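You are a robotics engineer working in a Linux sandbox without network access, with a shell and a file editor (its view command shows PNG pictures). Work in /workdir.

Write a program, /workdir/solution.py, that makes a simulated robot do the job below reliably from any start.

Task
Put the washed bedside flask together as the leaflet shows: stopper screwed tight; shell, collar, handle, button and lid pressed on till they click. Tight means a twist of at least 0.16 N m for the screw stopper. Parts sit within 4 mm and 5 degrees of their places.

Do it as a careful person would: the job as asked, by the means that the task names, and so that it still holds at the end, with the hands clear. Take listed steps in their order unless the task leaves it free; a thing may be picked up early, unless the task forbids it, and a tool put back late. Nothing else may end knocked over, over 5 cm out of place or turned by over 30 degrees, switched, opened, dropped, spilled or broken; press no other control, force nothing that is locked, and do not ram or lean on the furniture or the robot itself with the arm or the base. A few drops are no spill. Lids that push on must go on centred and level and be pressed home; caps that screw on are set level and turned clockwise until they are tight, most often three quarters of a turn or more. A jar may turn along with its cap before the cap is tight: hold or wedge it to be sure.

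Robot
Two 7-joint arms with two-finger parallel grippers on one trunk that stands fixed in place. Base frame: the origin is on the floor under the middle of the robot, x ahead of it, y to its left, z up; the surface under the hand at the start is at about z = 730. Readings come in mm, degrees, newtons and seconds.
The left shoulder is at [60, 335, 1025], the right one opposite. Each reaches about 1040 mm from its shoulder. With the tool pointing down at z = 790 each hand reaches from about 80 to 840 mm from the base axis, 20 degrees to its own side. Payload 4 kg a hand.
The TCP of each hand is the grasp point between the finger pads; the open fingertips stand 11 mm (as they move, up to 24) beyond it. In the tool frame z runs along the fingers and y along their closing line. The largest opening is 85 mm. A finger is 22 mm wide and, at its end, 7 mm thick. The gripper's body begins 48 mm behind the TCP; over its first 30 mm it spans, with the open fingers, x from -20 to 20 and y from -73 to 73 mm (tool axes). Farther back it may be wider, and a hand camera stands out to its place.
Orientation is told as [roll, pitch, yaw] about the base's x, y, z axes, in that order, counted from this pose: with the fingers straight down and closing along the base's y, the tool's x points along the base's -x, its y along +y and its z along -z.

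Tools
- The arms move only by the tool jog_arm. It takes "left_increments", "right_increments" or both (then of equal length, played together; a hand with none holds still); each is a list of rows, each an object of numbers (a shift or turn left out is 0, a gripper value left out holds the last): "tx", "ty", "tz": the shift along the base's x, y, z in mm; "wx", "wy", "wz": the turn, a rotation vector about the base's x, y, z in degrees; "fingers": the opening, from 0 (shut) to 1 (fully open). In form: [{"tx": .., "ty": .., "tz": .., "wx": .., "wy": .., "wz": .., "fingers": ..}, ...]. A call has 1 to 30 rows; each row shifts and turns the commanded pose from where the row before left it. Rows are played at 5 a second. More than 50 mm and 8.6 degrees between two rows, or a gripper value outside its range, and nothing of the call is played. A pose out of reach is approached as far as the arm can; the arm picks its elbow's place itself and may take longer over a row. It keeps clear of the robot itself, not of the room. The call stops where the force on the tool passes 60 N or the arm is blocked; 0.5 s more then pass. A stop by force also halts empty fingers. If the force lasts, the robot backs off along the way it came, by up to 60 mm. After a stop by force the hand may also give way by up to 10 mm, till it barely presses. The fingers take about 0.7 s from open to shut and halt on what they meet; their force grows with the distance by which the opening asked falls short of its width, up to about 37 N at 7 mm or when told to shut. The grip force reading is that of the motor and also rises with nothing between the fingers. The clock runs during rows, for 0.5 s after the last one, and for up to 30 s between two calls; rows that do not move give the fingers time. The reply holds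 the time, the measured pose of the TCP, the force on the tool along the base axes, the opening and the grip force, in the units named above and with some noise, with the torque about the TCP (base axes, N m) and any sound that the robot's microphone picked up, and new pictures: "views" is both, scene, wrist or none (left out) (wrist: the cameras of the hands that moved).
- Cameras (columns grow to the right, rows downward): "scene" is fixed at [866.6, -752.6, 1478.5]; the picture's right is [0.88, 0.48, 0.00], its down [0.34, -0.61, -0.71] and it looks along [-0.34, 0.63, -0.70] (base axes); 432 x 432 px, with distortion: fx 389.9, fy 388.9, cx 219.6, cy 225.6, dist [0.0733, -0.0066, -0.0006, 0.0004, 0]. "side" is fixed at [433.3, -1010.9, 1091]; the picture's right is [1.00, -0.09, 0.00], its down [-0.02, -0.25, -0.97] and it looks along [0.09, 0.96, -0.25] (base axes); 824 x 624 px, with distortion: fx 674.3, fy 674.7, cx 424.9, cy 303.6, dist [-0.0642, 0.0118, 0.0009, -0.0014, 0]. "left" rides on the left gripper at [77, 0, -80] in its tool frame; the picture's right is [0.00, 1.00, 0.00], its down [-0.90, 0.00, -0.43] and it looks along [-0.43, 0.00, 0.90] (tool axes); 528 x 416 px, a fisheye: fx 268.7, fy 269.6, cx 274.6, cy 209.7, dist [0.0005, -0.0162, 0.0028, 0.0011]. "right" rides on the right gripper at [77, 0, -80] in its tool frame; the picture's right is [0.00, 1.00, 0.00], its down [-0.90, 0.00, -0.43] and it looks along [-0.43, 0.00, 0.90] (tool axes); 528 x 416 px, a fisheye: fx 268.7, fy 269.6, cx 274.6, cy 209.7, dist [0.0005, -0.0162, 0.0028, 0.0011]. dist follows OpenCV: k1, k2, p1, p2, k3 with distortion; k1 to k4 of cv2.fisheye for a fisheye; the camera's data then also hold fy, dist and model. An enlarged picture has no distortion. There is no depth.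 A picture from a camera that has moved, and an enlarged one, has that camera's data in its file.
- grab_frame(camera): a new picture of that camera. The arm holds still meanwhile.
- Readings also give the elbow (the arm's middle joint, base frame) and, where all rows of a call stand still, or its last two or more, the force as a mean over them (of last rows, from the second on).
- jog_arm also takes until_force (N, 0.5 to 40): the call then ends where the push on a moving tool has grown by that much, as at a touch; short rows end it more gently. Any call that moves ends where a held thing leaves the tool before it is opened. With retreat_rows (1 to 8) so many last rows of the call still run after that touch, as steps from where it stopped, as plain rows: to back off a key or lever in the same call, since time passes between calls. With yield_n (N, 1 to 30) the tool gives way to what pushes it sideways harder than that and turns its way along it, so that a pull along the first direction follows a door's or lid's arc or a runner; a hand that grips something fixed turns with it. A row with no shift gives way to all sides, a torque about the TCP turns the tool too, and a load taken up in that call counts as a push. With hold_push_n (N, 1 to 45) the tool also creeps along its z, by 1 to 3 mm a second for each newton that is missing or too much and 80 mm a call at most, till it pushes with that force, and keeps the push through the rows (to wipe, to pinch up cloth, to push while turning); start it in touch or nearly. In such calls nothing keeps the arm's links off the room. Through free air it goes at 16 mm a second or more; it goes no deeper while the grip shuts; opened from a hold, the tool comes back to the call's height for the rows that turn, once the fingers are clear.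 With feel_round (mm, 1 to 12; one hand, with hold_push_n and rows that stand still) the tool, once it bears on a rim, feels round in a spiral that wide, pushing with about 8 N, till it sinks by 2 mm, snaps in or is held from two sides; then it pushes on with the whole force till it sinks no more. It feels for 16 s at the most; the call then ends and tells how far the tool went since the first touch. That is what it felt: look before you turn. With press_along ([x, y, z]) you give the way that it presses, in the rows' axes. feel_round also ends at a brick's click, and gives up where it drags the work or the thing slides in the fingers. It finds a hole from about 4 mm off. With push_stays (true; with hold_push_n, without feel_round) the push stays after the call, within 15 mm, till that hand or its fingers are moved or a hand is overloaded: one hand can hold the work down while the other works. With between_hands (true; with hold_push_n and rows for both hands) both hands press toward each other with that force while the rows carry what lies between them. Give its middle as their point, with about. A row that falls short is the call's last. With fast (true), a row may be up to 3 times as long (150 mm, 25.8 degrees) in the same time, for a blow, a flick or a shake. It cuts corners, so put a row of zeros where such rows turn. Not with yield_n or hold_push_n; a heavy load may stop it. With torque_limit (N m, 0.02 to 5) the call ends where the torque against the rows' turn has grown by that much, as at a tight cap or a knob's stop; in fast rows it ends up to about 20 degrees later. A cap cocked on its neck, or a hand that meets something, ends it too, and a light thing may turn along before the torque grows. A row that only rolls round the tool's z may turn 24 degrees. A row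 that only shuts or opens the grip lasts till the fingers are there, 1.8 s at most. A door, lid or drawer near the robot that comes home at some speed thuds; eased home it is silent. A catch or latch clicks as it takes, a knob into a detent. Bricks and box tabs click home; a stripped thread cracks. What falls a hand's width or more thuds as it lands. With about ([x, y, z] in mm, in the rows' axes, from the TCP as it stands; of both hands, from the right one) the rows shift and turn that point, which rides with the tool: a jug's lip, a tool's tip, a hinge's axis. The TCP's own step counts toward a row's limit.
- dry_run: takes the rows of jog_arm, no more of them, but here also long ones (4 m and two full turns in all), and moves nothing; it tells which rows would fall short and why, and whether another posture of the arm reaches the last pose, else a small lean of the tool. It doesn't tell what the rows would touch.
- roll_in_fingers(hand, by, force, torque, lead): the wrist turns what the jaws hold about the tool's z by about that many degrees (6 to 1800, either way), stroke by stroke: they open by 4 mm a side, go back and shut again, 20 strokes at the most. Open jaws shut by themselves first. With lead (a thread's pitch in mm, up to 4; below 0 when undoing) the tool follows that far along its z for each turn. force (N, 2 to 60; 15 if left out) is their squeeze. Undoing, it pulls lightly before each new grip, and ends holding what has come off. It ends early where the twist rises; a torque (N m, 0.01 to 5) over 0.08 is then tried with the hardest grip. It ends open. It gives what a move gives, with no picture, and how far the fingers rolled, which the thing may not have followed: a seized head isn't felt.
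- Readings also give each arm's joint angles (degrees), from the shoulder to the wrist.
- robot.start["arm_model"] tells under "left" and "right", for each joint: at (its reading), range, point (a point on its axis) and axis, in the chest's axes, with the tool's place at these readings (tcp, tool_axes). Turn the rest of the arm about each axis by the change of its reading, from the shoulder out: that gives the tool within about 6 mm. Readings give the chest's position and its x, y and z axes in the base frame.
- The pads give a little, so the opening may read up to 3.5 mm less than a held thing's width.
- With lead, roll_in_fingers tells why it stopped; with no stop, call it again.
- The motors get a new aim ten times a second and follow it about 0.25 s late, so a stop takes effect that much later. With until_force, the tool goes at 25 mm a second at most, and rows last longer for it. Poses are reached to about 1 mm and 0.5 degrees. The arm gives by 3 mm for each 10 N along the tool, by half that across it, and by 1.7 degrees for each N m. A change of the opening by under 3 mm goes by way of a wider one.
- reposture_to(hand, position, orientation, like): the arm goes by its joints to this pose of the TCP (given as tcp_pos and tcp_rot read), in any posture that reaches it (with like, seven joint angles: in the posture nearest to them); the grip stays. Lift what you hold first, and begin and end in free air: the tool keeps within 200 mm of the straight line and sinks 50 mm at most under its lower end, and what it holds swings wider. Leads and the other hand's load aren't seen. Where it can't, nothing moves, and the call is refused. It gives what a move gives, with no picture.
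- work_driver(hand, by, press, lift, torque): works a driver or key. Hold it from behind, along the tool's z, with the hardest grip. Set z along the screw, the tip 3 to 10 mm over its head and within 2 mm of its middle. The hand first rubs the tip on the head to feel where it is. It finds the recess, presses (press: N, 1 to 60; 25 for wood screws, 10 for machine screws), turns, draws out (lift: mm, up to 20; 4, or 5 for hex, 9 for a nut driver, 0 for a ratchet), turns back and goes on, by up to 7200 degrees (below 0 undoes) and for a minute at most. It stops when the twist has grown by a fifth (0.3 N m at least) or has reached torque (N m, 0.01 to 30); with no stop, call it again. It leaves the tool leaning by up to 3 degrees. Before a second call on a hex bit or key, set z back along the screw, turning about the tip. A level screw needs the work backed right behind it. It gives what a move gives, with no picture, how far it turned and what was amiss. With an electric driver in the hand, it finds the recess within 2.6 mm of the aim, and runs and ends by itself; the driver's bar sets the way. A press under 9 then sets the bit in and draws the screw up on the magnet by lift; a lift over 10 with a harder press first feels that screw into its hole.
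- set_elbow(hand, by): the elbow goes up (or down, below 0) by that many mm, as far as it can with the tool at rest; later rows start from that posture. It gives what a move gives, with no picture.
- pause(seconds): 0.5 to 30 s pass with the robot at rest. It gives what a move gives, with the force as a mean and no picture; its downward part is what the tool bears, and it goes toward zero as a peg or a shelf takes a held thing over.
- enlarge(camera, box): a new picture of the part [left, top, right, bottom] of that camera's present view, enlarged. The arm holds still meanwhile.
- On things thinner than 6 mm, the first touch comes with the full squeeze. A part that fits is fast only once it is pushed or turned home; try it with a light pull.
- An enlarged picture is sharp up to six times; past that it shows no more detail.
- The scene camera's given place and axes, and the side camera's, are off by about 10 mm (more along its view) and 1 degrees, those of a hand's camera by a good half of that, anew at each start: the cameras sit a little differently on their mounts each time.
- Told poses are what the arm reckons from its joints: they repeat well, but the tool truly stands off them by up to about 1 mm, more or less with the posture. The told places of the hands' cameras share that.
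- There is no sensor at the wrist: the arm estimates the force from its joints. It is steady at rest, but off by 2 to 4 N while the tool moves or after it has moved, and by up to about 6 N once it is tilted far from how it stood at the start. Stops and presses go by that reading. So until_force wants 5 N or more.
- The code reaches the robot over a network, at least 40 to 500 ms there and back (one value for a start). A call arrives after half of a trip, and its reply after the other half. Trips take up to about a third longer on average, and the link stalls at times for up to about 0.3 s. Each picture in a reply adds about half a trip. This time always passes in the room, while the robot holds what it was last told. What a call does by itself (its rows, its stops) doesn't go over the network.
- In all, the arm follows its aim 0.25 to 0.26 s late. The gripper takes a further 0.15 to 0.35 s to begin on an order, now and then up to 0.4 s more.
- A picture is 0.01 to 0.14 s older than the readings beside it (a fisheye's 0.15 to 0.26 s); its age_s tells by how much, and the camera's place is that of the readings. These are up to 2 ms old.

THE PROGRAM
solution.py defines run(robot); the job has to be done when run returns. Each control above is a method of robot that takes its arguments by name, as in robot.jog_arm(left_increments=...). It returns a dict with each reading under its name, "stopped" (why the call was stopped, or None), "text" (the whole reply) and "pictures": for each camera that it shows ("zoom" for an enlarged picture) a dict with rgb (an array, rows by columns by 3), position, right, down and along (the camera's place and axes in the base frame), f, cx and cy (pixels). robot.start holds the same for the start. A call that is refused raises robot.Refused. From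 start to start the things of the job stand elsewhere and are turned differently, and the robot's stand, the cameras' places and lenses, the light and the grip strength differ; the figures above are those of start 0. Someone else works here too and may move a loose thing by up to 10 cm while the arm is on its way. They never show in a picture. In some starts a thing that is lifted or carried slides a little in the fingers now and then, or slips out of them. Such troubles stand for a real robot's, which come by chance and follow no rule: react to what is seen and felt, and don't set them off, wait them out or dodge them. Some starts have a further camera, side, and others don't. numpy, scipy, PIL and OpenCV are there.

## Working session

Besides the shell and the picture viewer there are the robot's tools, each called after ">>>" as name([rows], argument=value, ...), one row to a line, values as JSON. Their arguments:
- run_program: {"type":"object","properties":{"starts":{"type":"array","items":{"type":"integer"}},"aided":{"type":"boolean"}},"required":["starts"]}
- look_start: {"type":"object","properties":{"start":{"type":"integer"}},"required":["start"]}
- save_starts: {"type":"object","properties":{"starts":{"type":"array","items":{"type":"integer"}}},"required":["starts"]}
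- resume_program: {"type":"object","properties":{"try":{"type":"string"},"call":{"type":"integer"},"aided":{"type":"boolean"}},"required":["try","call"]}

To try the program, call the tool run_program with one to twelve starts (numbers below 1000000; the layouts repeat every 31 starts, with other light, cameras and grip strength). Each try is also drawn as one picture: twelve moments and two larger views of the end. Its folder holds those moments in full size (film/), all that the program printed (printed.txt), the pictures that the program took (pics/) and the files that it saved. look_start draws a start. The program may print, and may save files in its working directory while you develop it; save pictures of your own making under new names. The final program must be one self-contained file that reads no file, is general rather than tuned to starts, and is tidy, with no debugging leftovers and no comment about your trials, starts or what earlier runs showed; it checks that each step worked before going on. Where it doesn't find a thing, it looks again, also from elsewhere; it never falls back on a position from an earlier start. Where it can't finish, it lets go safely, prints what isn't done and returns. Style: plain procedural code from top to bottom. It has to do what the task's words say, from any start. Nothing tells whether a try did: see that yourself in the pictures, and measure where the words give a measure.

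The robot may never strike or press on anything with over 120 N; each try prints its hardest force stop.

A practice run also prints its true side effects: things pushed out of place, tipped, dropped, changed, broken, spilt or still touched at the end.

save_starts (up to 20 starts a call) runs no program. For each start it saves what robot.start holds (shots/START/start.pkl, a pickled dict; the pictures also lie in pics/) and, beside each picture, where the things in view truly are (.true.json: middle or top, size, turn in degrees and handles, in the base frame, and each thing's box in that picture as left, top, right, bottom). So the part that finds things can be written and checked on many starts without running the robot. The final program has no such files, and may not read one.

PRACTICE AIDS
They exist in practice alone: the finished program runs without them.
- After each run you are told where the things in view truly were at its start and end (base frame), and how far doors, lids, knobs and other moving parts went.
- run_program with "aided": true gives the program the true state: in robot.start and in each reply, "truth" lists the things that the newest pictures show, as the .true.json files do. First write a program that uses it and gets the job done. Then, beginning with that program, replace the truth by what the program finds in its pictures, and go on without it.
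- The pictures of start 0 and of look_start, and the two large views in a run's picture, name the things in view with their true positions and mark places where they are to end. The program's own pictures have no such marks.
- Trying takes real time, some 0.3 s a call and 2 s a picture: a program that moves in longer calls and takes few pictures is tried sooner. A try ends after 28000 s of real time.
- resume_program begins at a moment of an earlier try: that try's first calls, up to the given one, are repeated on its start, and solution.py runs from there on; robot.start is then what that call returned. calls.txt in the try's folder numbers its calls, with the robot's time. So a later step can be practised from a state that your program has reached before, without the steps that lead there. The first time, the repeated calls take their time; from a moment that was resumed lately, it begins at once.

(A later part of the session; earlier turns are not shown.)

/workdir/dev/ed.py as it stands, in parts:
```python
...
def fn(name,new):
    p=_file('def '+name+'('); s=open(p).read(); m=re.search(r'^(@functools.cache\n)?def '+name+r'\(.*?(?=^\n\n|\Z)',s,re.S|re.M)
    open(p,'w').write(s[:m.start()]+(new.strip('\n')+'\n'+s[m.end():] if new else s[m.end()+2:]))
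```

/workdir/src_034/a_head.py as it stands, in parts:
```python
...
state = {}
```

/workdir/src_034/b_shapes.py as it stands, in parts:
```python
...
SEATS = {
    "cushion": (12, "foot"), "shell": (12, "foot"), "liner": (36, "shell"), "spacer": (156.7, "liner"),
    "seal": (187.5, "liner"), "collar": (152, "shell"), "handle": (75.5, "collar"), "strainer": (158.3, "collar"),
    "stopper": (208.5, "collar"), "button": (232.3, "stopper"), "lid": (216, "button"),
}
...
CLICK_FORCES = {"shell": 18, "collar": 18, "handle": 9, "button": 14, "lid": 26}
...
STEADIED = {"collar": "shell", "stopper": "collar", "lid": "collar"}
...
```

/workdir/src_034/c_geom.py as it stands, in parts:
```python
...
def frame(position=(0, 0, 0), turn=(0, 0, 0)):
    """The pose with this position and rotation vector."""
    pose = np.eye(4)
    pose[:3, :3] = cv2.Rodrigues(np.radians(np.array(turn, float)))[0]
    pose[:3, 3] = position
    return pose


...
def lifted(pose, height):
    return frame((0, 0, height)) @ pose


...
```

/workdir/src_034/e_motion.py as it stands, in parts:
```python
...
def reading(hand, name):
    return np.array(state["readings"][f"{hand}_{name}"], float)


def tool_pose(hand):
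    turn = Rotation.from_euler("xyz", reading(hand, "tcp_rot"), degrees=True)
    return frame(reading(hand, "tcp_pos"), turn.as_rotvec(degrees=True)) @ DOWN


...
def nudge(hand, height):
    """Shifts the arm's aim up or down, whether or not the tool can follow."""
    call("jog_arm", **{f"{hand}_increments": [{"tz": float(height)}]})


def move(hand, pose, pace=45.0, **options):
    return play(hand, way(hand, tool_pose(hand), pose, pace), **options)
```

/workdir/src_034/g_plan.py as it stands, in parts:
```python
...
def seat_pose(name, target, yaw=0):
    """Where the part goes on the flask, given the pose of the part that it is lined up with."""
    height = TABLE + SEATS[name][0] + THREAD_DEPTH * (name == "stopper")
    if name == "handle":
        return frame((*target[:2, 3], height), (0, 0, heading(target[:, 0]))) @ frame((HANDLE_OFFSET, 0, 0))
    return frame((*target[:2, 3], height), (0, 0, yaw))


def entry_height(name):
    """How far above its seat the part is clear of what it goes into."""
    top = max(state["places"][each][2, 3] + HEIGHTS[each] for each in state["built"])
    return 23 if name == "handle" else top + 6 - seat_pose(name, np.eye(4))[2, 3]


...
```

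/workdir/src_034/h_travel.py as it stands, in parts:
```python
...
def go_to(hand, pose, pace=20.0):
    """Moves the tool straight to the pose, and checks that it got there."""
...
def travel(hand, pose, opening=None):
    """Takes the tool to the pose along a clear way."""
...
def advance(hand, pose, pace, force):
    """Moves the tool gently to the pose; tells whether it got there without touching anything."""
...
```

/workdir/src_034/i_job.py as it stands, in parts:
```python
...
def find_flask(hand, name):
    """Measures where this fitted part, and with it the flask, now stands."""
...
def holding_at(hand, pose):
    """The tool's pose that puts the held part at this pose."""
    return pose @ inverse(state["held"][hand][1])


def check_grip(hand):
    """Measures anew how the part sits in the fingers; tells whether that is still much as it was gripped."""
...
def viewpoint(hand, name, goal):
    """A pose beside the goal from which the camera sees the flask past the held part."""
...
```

```bash
cd /workdir && python - <<'E'
exec(open('dev/ed.py').read())
fn('press_home','''
def press_home(hand, name):
    """Steps the hand down till its part clicks, resists too hard or sinks too far, and then eases off."""
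    idle, lowest, steps = reading(hand, "contact_force")[2], tool_pose(hand)[2, 3] - 6, 0
    while ("snap" not in state["sounds"] and steps < 20 and tool_pose(hand)[2, 3] > lowest
           and reading(hand, "contact_force")[2] - idle < CLICK_FORCES[name]):
        nudge(hand, -1)
        steps += 1
    if steps > 1:
        nudge(hand, min(steps - 1, 2))
''')
fn('insert','''
def insert(hand, name, yaw):
    """Lines the held part up with the flask and lets it down; tells whether it came home.

    The handle comes in from the side, since its lower arm has to pass under the collar."""
    target = SEATS[name][1]
    travel(hand, viewpoint(hand, name, seat_pose(name, state["places"][target], yaw)))
    if not check_grip(hand):
        raise RuntimeError("it has slid in the fingers")
    find_flask(hand, target)
    outlook, goal = tool_pose(hand), seat_pose(name, state["places"][target], yaw)
    seat = holding_at(hand, goal)
    entry = lifted(seat, entry_height(name))
    beside = frame(30 * (name == "handle") * goal[:3, 0]) @ entry
    way_in = [lifted(beside, max((outlook - entry)[2, 3], 10))] + [beside] * (name == "handle")
    for pose in way_in:
        move(hand, pose, 20)
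    go_to(hand, entry, 10 if name == "handle" else 20)
    if advance(hand, lifted(seat, 3), 1.5, 6) and "snap" not in state["sounds"]:
        advance(hand, lifted(seat, 1 if name in CLICK_FORCES else 0.4), 1, 6)
    home = (tool_pose(hand) - seat)[2, 3] < (4.5 if name in CLICK_FORCES else 3)
    if home and name in CLICK_FORCES and name not in STEADIED:
        press_home(hand, name)
        home = "snap" in state["sounds"]
    if not home:
        for pose in [entry, *way_in[::-1], outlook]:
            move(hand, pose, 10)
    return home
''')
E
cat src/e_motion.py; sh dev/calls.sh 034_start82 212 362 170 | grep -v "jog \|set [lr]\|FITS\|pause" | cut -c1-130 | head -50
```

```text
# ---------------------------------------------------------------- moving the arms

def call(control, **arguments):
    """Calls the robot, and keeps its newest readings and the sounds that it heard."""
    reply = getattr(state["robot"], control)(**arguments)
    if "left_tcp_pos" in reply:
        state["readings"] = reply
    for line in reply["text"].splitlines():
        if line.startswith("heard"):
            state["sounds"] += re.findall(r"snap|click|pop|crack|thud", line)
            state["clicks"] += line.count("snap")
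            state["popped"] += line.count("pop")
    return reply


def reading(hand, name):
    return np.array(state["readings"][f"{hand}_{name}"], float)


def tool_pose(hand):
    turn = Rotation.from_euler("xyz", reading(hand, "tcp_rot"), degrees=True)
    return frame(reading(hand, "tcp_pos"), turn.as_rotvec(degrees=True)) @ DOWN


def hand_pose(position, yaw, tilt=0):
    """A tool pose whose fingers point down, swung by tilt toward the camera's side."""
    return frame(position, (0, 0, yaw)) @ frame(turn=(0, tilt, 0)) @ DOWN


def bearing(hand, position):
    return heading(position[:2] - SHOULDERS[hand][:2])


def middle_yaw(hand, pose):
    """The tool's yaw in the middle of the wrist's range."""
    return bearing(hand, apply(pose, [0, 0, -TOOL_LENGTH])) + 180


def lean_and_spin(hand, pose):
    """The tool's swing away from straight down, and its yaw counted from the middle yaw."""
    lean = unit(np.cross([0, 0, -1], pose[:3, 2])) * lean_of(pose)
    return lean, wrap(heading(-(frame(turn=-lean) @ pose)[:, 0]) - middle_yaw(hand, pose))


def way(hand, start, end, pace=45.0):
    """Poses from start to end, a row apart, that never wind the wrist through its stop."""
    (lean0, spin0), (lean1, spin1) = lean_and_spin(hand, start), lean_and_spin(hand, end)
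    yaw0, yaw1 = spin0 + middle_yaw(hand, start), spin1 + middle_yaw(hand, end)
    shift, swing = end[:3, 3] - start[:3, 3], np.linalg.norm(lean1 - lean0)
    angle = np.sqrt(swing ** 2 + (yaw1 - yaw0) ** 2 + swing * abs(yaw1 - yaw0))
    count = int(max(np.linalg.norm(shift) / pace, angle / 8)) + 1
    return [frame(start[:3, 3] + t * shift, lean0 + t * (lean1 - lean0)) @ hand_pose((0, 0, 0), yaw0 + t * (yaw1 - yaw0))
            for t in np.arange(1, count + 1) / count]


def aimed_pose(hand):
    """The pose that the arm aims at. It rounds its aim, so only part of a small miss is a true one."""
    aim, tool = state["aim"].get(hand, tool_pose(hand)), tool_pose(hand)
    miss, rounding = np.array([*(tool - aim)[:3, 3], *turn_of(tool @ inverse(aim))]), np.repeat([0.5, 0.25], 3)
    return moved(aim, miss - np.clip(0.7 * miss, -rounding, rounding), aim[:3, 3])


def play(hand, poses, opening=None, rest=0, **options):
    """Leads the tool through the poses, and gives the reason if it was stopped."""
    aim, rows = aimed_pose(hand), []
    for pose in poses:
        step = np.round([*(pose - aim)[:3, 3], *turn_of(pose @ inverse(aim))], 1)
        rows.append(dict(zip(("tx", "ty", "tz", "wx", "wy", "wz"), step.tolist())))
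        aim = moved(aim, step, aim[:3, 3])
    state["aim"][hand] = aim
    rows += [{"tx": 0.0} for _ in range(rest)]
    if opening is not None:
        rows[0]["fingers"] = float(np.clip(opening / 85, 0, 1))
    for first in range(0, len(rows), 30):
        stopped = call("jog_arm", **{f"{hand}_increments": rows[first:first + 30]}, **options)["stopped"]
        if stopped:
            return stopped
    return None


def nudge(hand, height):
    """Shifts the arm's aim up or down, whether or not the tool can follow."""
    call("jog_arm", **{f"{hand}_increments": [{"tz": float(height)}]})


def move(hand, pose, pace=45.0, **options):
    return play(hand, way(hand, tool_pose(hand), pose, pace), **options)

[212 478s] SIGHT collar MISS 0.09 [489.9 265.2 882. ] moved [-7.2 -6.9 0. ] 
[212 478s] TROUBLE handle: the flask is not where it stood
[212 478s] ===== search_flask
[219 498s] ===== refasten
[219 498s] TROUBLE POP
[219 498s] FASTEN collar 0.0 ('left','right')
[223 535s] SIGHT collar ok 0.59 [540.2 225.2 882. ] moved [-0.7 0.4 0. ] 
[227 543s] SIGHT collar ok 0.58 [540.2 225.4 882. ] moved [0.1 0.2 0. ] 
[234 556s] SIGHT collar ok 0.78 [540.8 225. 882. ] moved [ 0.6 -0.4 0. ] 
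[234 556s] ===== handle
[234 556s] PLAN handle 2.0 left tilt 40.0 goal [502.2 274.6 805.5] 128.0
[237 563s] SIGHT handle ok 0.39 [ 770.7 -117.2 730. ] moved [-14.9 -13.6 0. ] 
[241 570s] TROUBLE handle: the fingers did not get it
[241 570s] ===== search handle
[249 591s] INSPECT handle 0.63 [ 755.1 -103.7 753.9] axis [-1. -0. 0.] [0.26,0.41,0.54,0.49,0.63,0.17,0.13,0.17,0.18,0.38,0.3,0.39
[249 591s] ===== handle
[249 591s] PLAN handle 2.5 right tilt -65.0 goal [570.7 9.4 753.3] 151.0
[251 605s] SIGHT handle ok 0.62 [ 814.9 -103.5 753.3] moved [ 1.6 -0.4 0. ] 
[258 619s] GRIP handle firm 0.69 [0.65,0.8,0.69,0.8] d [ 2.3 0.1 -2.2] 2.3 
[263 630s] ===== search handle
[270 648s] INSPECT handle 0.58 [519.9 39.1 754.3] axis [-0.9 0.5 0. ] [0.24,0.52,0.49,0.58,0.53,0.22,0.21,0.28,0.2,0.28,0.32,0.34,
[270 648s] ===== handle
[270 648s] PLAN handle 3.2 right tilt -55.0 goal [464. 70. 730.] 105.0
[273 665s] SIGHT handle ok 0.79 [571. 9.5 753.8] moved [ 0.7 -0.5 0. ] 
[278 674s] TROUBLE handle: STOP8 the held thing left the tool
[278 674s] ===== search handle
[285 692s] INSPECT handle 0.55 [516.1 39.5 754.5] axis [-0.9 0.5 0. ] [0.2,0.54,0.51,0.55,0.51,0.26,0.17,0.27,0.19,0.39,0.37,0.39,
[285 692s] ===== handle
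[285 692s] PLAN handle 3.2 right tilt -55.0 goal [464. 70. 730.] 105.0
[288 710s] SIGHT handle ok 0.77 [568.1 10.6 754. ] moved [ 1.1 -0.4 0. ] 
[295 724s] GRIP handle firm 0.8 [0.66,0.79,0.63,0.63,0.67] d [ 0.2 0.9 -0.3] -0.0 
[301 736s] ===== search handle
[308 754s] INSPECT handle 0.45 [464.9 67.4 788.2] axis [0. 0. 1.] [0.45,0.16,0.16,0.15,0.2,0.11,0.08,0.14,0.08,0.16,0.13,0.19,0.14
[322 819s] INSPECT handle 0.20 [ 571.8 -181. 749. ] axis [ 0.7 -0.7 0.1] [0.17,0.24,0.25,0.28,0.2,0.14,0.16,0.2,0.17,0.18,0.2,0.22
[346 877s] INSPECT handle 0.00 [ 980.8 -591.9 755.1] axis [ 0.7 -0.7 0. ] [] 
[346 877s] INSPECT handle 0.00 [ 977.8 -586.8 754.3] axis [ 0.7 -0.7 0. ] [] 
[346 877s] ===== handle
[346 877s] PLAN handle 1.2 left tilt 0.0 goal [502.2 274.6 805.5] 128.0
[349 914s] SIGHT handle ok 0.79 [465.2 68.9 730. ] moved [0.3 1.5 0. ] 
[355 925s] GRIP handle firm 0.71 [0.69,0.73,0.69,0.73,0.67] d [-0.5 -0.1 0. ] -0.0 
[356 925s] SIGHT collar ok 0.66 [541. 224.7 882. ] moved [ 0.2 -0.3 0. ] 
```

```bash
cd /workdir && ls src && wc -l src/* && cat mk.sh
```

```text
a_head.py
b_shapes.py
c_geom.py
d_vision.py
e_motion.py
f_survey.py
g_plan.py
h_travel.py
i_job.py
   34 src/a_head.py
  101 src/b_shapes.py
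  161 src/c_geom.py
  198 src/d_vision.py
   89 src/e_motion.py
  201 src/f_survey.py
  403 src/g_plan.py
  278 src/h_travel.py
  420 src/i_job.py
 1885 total
#!/bin/sh
# sh mk.sh            -> dev build;  sh mk.sh final -> final build;  sh mk.sh runs/NNN_startS CALL -> resume build
cd /workdir
cat src/*.py > solution.py
[ "$1" = final ] && exit 0
cat dev/tail.py >> solution.py
[ -n "$2" ] && python - "$1" "$2" >> solution.py <<'P'
import sys,pickle,zlib,base64
s=pickle.load(open(f'{sys.argv[1]}/state{sys.argv[2]}.pkl','rb')); s.update(pickle.load(open(f'{sys.argv[1]}/room.pkl','rb')))
print('import zlib,base64\nRESUME_N=',sys.argv[2],'\nRESUME=',base64.b64encode(zlib.compress(pickle.dumps(s),9)))
P
[ -n "$3" ] && cat "$3" >> solution.py
python -m py_compile solution.py
```

```bash
cd /workdir && cat src/i_job.py
```

```text
def shift_flask(name, pose):
    """Takes over a new measure of one fitted part for all of them."""
    change = pose @ inverse(state["places"][name])
    for each in state["built"]:
        state["places"][each] = change @ state["places"][each]


def find_flask(hand, name):
    """Measures where this fitted part, and with it the flask, now stands."""
    pose = sight(hand, name, state["places"][name], 20, 30)
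    if pose is None:
        state["lost"].append("flask")
        raise RuntimeError("the flask is not where it stood")
    shift_flask(name, pose)


def search_flask():
    """Looks for the flask around the place where it stood."""
    name = [each for each in state["built"] if each in ("foot", "shell", "collar")][-1]
    place = state["places"][name]
    views = look_around(middle_of(name, place), 220, wide_view)
    poses = [slide_search(views, name, frame(corner) @ place, level_grid(36, 3), 3)[0] for corner in level_grid(108, 72)]
    fits = [close_fit(views, name, [pose], 4, 180, []) for pose in poses]
    pose, share = max(fits, key=lambda fit: fit[1] * colour_match(views, name, fit[0]))
    if share < 0.3:
        state["misses"] += 1
        raise RuntimeError("the flask is nowhere to be seen standing")
    shift_flask(name, pose)
    map_room()


# ---------------------------------------------------------------- handling the parts

def clear_rise(name, place, tool, width):
    """How far the tool has to rise from its grip for the fingertips to pass over the part."""
    return top_of(name, place) - apply(tool, finger_links(width)[0])[:, 2].min()


def grasp(hand, width, squeeze):
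    set_fingers(hand, width - squeeze)
    return abs(reading(hand, "opening") - width) < 5


def fit_in_fingers(views, name, pose, others, swings=False):
    """Fits a held part that is free to slide, or also to swing; gives its pose in the tool's frame and the share."""
    tool = views[0]["tool"]
    pose, share = refine(views, name, pose, [*np.eye(3, 6), [0, 0, 0, *tool[:3, 1] * swings]], tool[:3, 3], others)
    return inverse(tool) @ pose, share


def take(hand, name, grip, width):
    """Looks at the part from close by, grips it and measures how it sits in the fingers."""
    planned = state["places"][name]
    rise = clear_rise(name, planned, planned @ grip, width)
    travel(hand, lifted(planned @ grip, rise + 25), min(85, width + 16))
    place = sight(hand, name, planned, 14, 180)
    if place is None:
        state["lost"].append(name)
        raise RuntimeError("it is not where it was")
    state["places"][name] = place
    if np.linalg.norm(turn_of(place @ inverse(planned))) > 12:
        raise RuntimeError("it is turned differently")
    go_to(hand, lifted(place @ grip, rise + 8))
    if not (advance(hand, place @ grip, 5, 10) and grasp(hand, width, GRIPS[name][2])):
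        move(hand, lifted(place @ grip, rise + 25), 10, opening=width + 16)
        state["lost"].append(name)
        raise RuntimeError("the fingers did not get it")
    tool = tool_pose(hand)
    centred = frame(tool[:3, 1] * ((tool - place @ grip)[:3, 3] @ tool[:3, 1])) @ place
    views, others = [close_view(hand, name, centred, 10)], screens(hand, name, centred)
    gripped, share = close_fit(views, name, [centred], 4, 6, others)
    state["held"][hand] = (name, inverse(tool) @ (gripped if share > 0.33 else centred))
    state["as gripped"] = fit_in_fingers(views, name, held_pose(hand), others)
    state["width"] = reading(hand, "opening")


def held_pose(hand):
    return tool_pose(hand) @ state["held"][hand][1]


def holding_at(hand, pose):
    """The tool's pose that puts the held part at this pose."""
    return pose @ inverse(state["held"][hand][1])


def check_grip(hand):
    """Measures anew how the part sits in the fingers; tells whether that is still much as it was gripped."""
    (name, in_hand), (first, first_share) = state["held"][hand], state["as gripped"]
    tool, pose = tool_pose(hand), held_pose(hand)
    views, others = [close_view(hand, name, pose, 10)], screens(hand, name, pose)

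    def slide(other):
        return np.linalg.norm((other - first) @ [0, 0, HEIGHTS[name], 1])

    def swing(other):
        return np.linalg.norm(turn_of(other @ inverse(first)))

    shifts = level_grid(14, 1)[:, [0, 2, 1]] @ tool[:3, :3].T
    guesses = [tool @ first, slide_search(views, name, tool @ first, shifts, 1.2, others)[0]]
    now, share = max((fit_in_fingers(views, name, guess, others, swings) for guess in guesses for swings in (False, True)),
                     key=lambda fit: fit[1] - min(slide(fit[0]), 3) / 30 - swing(fit[0]) / 30)
    shows = share > 0.55 * first_share
    if slide(now) < 2 and swing(now) < 2.5:
        pose = refine(views, name, pose, np.pad(pose[:3, :2].T, [(0, 0), (0, 3)]), others=others)[0]
    elif shows:
        pose = tool @ now @ inverse(first) @ in_hand
    state["held"][hand] = (name, inverse(tool) @ pose)
    return shows and swing(now) < 3 and slide(now) < (3.5 if share > 0.92 * first_share else 2)


def let_go(hand, place, back=0):
    """Opens the fingers on a part that rests at this place, and takes them clear of it."""
    name = state["held"].pop(hand)[0]
    state["places"][name] = place
    set_fingers(hand, state["width"] + 12)
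    if back:
        move(hand, backed(tool_pose(hand), back), 10)
    move(hand, lifted(tool_pose(hand), max(0, clear_rise(name, place, tool_pose(hand), state["width"])) + 25), 15, rest=2)


def set_down(hand, goal):
    """Puts the held part down on the table. One that had fallen is to be looked over again."""
    name = state["held"][hand][0]
    stood = upright(state["places"][name])
    travel(hand, lifted(holding_at(hand, goal), 30))
    check_grip(hand)
    go_to(hand, lifted(holding_at(hand, goal), 16))
    advance(hand, lifted(holding_at(hand, goal), -5), 1.5, 6)
    let_go(hand, goal, 20 * (tool_pose(hand)[2, 2] > -0.7))
    if upright(goal):
        state["shifted"].add(name)
    if not (upright(goal) and stood):
        state["lost"].append(name)


def viewpoint(hand, name, goal):
    """A pose beside the goal from which the camera sees the flask past the held part."""
    target = SEATS[name][1]
    top = apply(state["places"][target], [0, 0, HEIGHTS[target]])
    for share, yaw, rise in itertools.product((1, 0.75, 0.5), (0, 30, -30, 60, -60), (20, 50, 90, 140)):
        pose = lifted(holding_at(hand, goal @ frame(turn=(0, 0, yaw))), entry_height(name) + rise)
        ahead, eye = unit(pose[:3, 0] * [1, 1, 0]), apply(pose, [77, 0, -80])
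        rays = apply(pose, load_points(hand, 0)) - eye
        shadow = np.max((eye + rays * (top[2] - eye[2]) / rays[:, 2:] - top) @ ahead)
        back = 75 if name == "handle" else np.clip(shadow + 1.1 * SOLIDS[target][-1][1], 25, 140)
        pose = frame(-share * back * ahead) @ pose
        if strain(hand, pose, 1) < np.inf and room_for(hand, pose, float(reading(hand, "opening"))) > 10:
            return pose
    raise RuntimeError("there is no room to look at the flask")


def press_home(hand, name):
    """Steps the hand down till its part clicks, resists too hard or sinks too far, and then eases off."""
    idle, lowest, steps = reading(hand, "contact_force")[2], tool_pose(hand)[2, 3] - 6, 0
    while ("snap" not in state["sounds"] and steps < 20 and tool_pose(hand)[2, 3] > lowest
           and reading(hand, "contact_force")[2] - idle < CLICK_FORCES[name]):
        nudge(hand, -1)
        steps += 1
    if steps > 1:
        nudge(hand, min(steps - 1, 2))


def insert(hand, name, yaw):
    """Lines the held part up with the flask and lets it down; tells whether it came home.

    The handle comes in from the side, since its lower arm has to pass under the collar."""
    target = SEATS[name][1]
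    travel(hand, viewpoint(hand, name, seat_pose(name, state["places"][target], yaw)))
    if not check_grip(hand):
        raise RuntimeError("it has slid in the fingers")
    find_flask(hand, target)
    outlook, goal = tool_pose(hand), seat_pose(name, state["places"][target], yaw)
    seat = holding_at(hand, goal)
    entry = lifted(seat, entry_height(name))
    beside = frame(30 * (name == "handle") * goal[:3, 0]) @ entry
    way_in = [lifted(beside, max((outlook - entry)[2, 3], 10))] + [beside] * (name == "handle")
    for pose in way_in:
        move(hand, pose, 20)
    go_to(hand, entry, 10 if name == "handle" else 20)
    if advance(hand, lifted(seat, 3), 1.5, 6) and "snap" not in state["sounds"]:
        advance(hand, lifted(seat, 1 if name in CLICK_FORCES else 0.4), 1, 6)
    home = (tool_pose(hand) - seat)[2, 3] < (4.5 if name in CLICK_FORCES else 3)
    if home and name in CLICK_FORCES and name not in STEADIED:
        press_home(hand, name)
        home = "snap" in state["sounds"]
    if not home:
        for pose in [entry, *way_in[::-1], outlook]:
            move(hand, pose, 10)
    return home


def fit(name):
    """Takes the part to the flask, or to a handier spot on the table."""
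    if name not in state["places"]:
        search(name)
    place = state["places"][name]
    if on_flask(place) and (name in STEADIED or name not in CLICK_FORCES):
        return state["built"].append(name)
    cost, hand, grip, width, goal = plan_step(name)
    if name == "foot" and upright(place) and spot_costs(name, place[None, :3, 3])[0][0] < cost + 0.7:
        return state["built"].append(name)
    if cost == np.inf:
        state["lost"].append(name)
        raise RuntimeError("neither hand can get at it")
    work_with(hand)
    take(hand, name, grip, width)
    if not on_flask(goal):
        return set_down(hand, goal)
    yaw = heading(goal[:, 0])
    if not any(insert(hand, name, yaw) for _ in range(2)):
        state["lost"].append(name)
        raise RuntimeError("it does not go home")
    let_go(hand, seat_pose(name, state["places"][SEATS[name][1]], yaw))
    if "snap" in state["sounds"]:
        state["fast"].add(name)
    elif sight(hand, name, state["places"][name], 4, 6) is None:
        state["lost"].append(name)
        raise RuntimeError("it does not show in its place")
    state["built"].append(name)


# ---------------------------------------------------------------- fastening with two hands

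@contextlib.contextmanager
def steadied(name, held):
    """Meanwhile one hand is over the named part, and the other holds the flask by its shell or collar."""
    cost, hand, holder, grip = plan_fastening(name, held)
    if cost == np.inf:
        raise RuntimeError("neither hand can hold the flask")
    screw = name == "stopper"
    work_with(hand)
    travel(hand, lifted(top_pose(hand, name, state["places"][name], 100 * screw), 30 + 12 * screw),
           PRESS_OPENING + 16 * screw)
    travel(holder, backed(state["places"][held] @ grip, SIDE_RUN), 85)
    find_flask(hand, name)
    hold = state["places"][held] @ grip
    try:
        go_to(holder, backed(hold, 45))
        if not (advance(holder, hold, 4, 8) and grasp(holder, SIDE_GRIPS[held][0], 85)):
            raise RuntimeError(f"the fingers did not get the {held}")
        find_flask(hand, name)
        yield hand, holder
    finally:
        set_fingers(holder, 85)
        move(holder, backed(hold, SIDE_RUN), 15)
    park(holder)
    find_flask(hand, "collar")


def press_on(hand, name, holder):
    """Presses with the fingertips while the holder bears most of the load, so that the foot takes little."""
    def forces():
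        return np.array([reading(hand, "contact_force")[2], -reading(holder, "contact_force")[2]])

    advance(hand, lifted(top_pose(hand, name, state["places"][name]), 2), 4, 7)
    idle, raised = forces(), dict.fromkeys(SIDES, 0)
    for _ in range(40):
        push, load = forces() - idle
        if "snap" in state["sounds"] or push > CLICK_FORCES[name]:
            break
        mover, step = (holder, 1) if load < HOLDER_LOAD - 2 else (holder, -1) if load > HOLDER_LOAD + 2 else (hand, -1)
        nudge(mover, step)
        raised[mover] += step
    for mover in hand, holder:
        nudge(mover, -raised[mover])
    move(hand, lifted(tool_pose(hand), 30), 15, opening=PRESS_OPENING + 10)
    return "snap" in state["sounds"]


def twist_between(hand, holder, count=3):
    """The twist that the two hands put on each other, as a mean of some readings."""
    twists = []
    for _ in range(count):
        call("pause", seconds=0.5)
        twists.append((reading(hand, "ft_torque")[2] - reading(holder, "ft_torque")[2]) / 2)
    return np.mean(twists)


def turn_stopper(hand, angle, pace, **options):
    """Turns the gripped stopper clockwise along its thread; tells whether the twist stopped that."""
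    stopper, spin = state["places"]["stopper"], lean_and_spin(hand, tool_pose(hand))[1]
    start, depth = aimed_pose(hand), stopper[2, 3] - TABLE - SEATS["stopper"][0]
    stopped = play(hand, [lifted(start, -min(THREAD_PITCH * turn / 360, depth)) @ frame(turn=(0, 0, turn))
                          for turn in range(pace, angle + 1, pace)], **options)
    stopper[2, 3] -= min(THREAD_PITCH * (spin - lean_and_spin(hand, tool_pose(hand))[1]) / 360, depth)
    return bool(stopped)


def tighten(hand, holder):
    """Turns the stopper on in small steps; tells whether letting go of it takes enough twist off the hands."""
    width, idle = GRIPS["stopper"][0], twist_between(hand, holder)
    grasp(hand, width, width)
    for _ in range(12):
        turn_stopper(hand, 3, 3)
        if all(twist_between(hand, holder, count) - idle > 1.4 * TWIST for count in (1, 3)):
            break
    loaded = twist_between(hand, holder)
    set_fingers(hand, width + 12)
    return loaded - twist_between(hand, holder) > TWIST


def screw_in(hand, holder):
    """Turns the stopper stroke by stroke, and tells whether it came tight."""
    width, tight = GRIPS["stopper"][0], False
    for _ in range(10):
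        go_to(hand, top_pose(hand, "stopper", state["places"]["stopper"], 100), 10)
        raise_elbow(hand)
        resists = grasp(hand, width, width) and turn_stopper(hand, 200, 8, torque_limit=TWIST)
        set_fingers(hand, width + 12)
        tight = resists and tighten(hand, holder)
        if tight:
            break
    move(hand, lifted(tool_pose(hand), 45), 15)
    return tight


def fasten(name):
    """Presses or screws a loosely fitted part home while the other hand holds the flask."""
    with steadied(name, STEADIED[name]) as (hand, holder):
        if screw_in(hand, holder) if name == "stopper" else press_on(hand, name, holder):
            state["fast"].add(name)
    if name not in state["fast"]:
        raise RuntimeError("it does not come fast")


def press_again(name):
    """Grips a fitted part itself and presses it home; tells whether it clicked."""
    clicks, place = state["clicks"], state["places"][name]
    if name in ("shell", "collar"):
        with steadied([each for each in state["built"] if each != "handle"][-1], name) as (_, holder):
            for _ in range(3):
                nudge(holder, -(state["clicks"] == clicks))
    else:
        cost, hand, grip, width, _ = plan_move(name, standing_grips(name, True), [(0, place, 30)])
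        if cost < np.inf:
            work_with(hand)
            take(hand, name, grip, width)
            press_home(hand, name)
            let_go(hand, place)
    return state["clicks"] > clicks


def refasten():
    """A joint has popped open: presses the parts that had clicked, one by one, till all joints are shut."""
    for name in CLICK_FORCES:
        if state["popped"] > 0 and name in state["fast"] and (name != "button" or "lid" not in state["built"]):
            state["popped"] -= press_again(name)
    state["unmended"] += state["popped"]
    state["popped"] = 0


# ---------------------------------------------------------------- the job

def empty_hands():
    """After a setback: puts down what a hand still holds."""
    for hand, (name, _) in list(state["held"].items()):
        stand = state["places"][name]
        if reading(hand, "opening") < state["width"] - 2.2:
            state["places"][name] = held_pose(hand)
            del state["held"][hand]
            state["lost"].append(name)
        else:
            set_down(hand, frame(free_spots(name, 1)[0][1], turn_of(stand)) if on_flask(stand) else stand)


def find_lost():
    while state["lost"]:
        if state["lost"][-1] == "flask":
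            search_flask()
        else:
            search(state["lost"][-1])
        state["lost"].pop()


def open_steps():
    """The steps still to be taken, in the leaflet's order."""
    steps = []
    for name in PARTS:
        if name not in state["built"]:
            steps.append((fit, name))
        if name in STEADIED and name not in state["fast"]:
            steps.append((fasten, name))
    return steps


def assemble():
    """Takes the open steps one by one, and recovers from setbacks as long as there are tries left."""
    troubles, tries = (RuntimeError, ValueError, state["robot"].Refused), dict.fromkeys(PARTS, 0)
    while (open_steps() or state["popped"] or state["lost"]) and max(tries.values()) < TRIES and state["misses"] < 3:
        step, name = (open_steps() or [(None, "lid")])[0]
        tries[name] += 1
        try:
            empty_hands()
            find_lost()
            if "known" not in state:
                survey()
            elif state["popped"]:
                refasten()
            else:
                step(name)
        except troubles as trouble:
            print(f"{name}: {trouble}")
    with contextlib.suppress(*troubles):
        empty_hands()
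    for hand in SIDES:
        with contextlib.suppress(*troubles):
            park(hand)


def run(robot):
    state.update({"robot": robot, "readings": robot.start, "aim": {}, "sounds": [], "clicks": 0, "popped": 0,
                  "mount": {hand: np.eye(4) for hand in SIDES}, "white": {}, "room": np.full((1, 1, 1), 1000.0),
                  "places": {}, "held": {}, "built": [], "fast": set(), "shifted": set(), "lost": [], "unmended": 0,
                  "misses": 0, "shunned": {hand: [] for hand in SIDES}})
    assemble()
    undone = [f"{step.__name__} the {name}" for step, name in open_steps()] + [f"find the {name}" for name in state["lost"]]
    undone += ["shut a joint that has popped open"] * (state["popped"] + state["unmended"] > 0)
    print("Not done: " + ", ".join(undone) if undone else "The flask is put together.")
```

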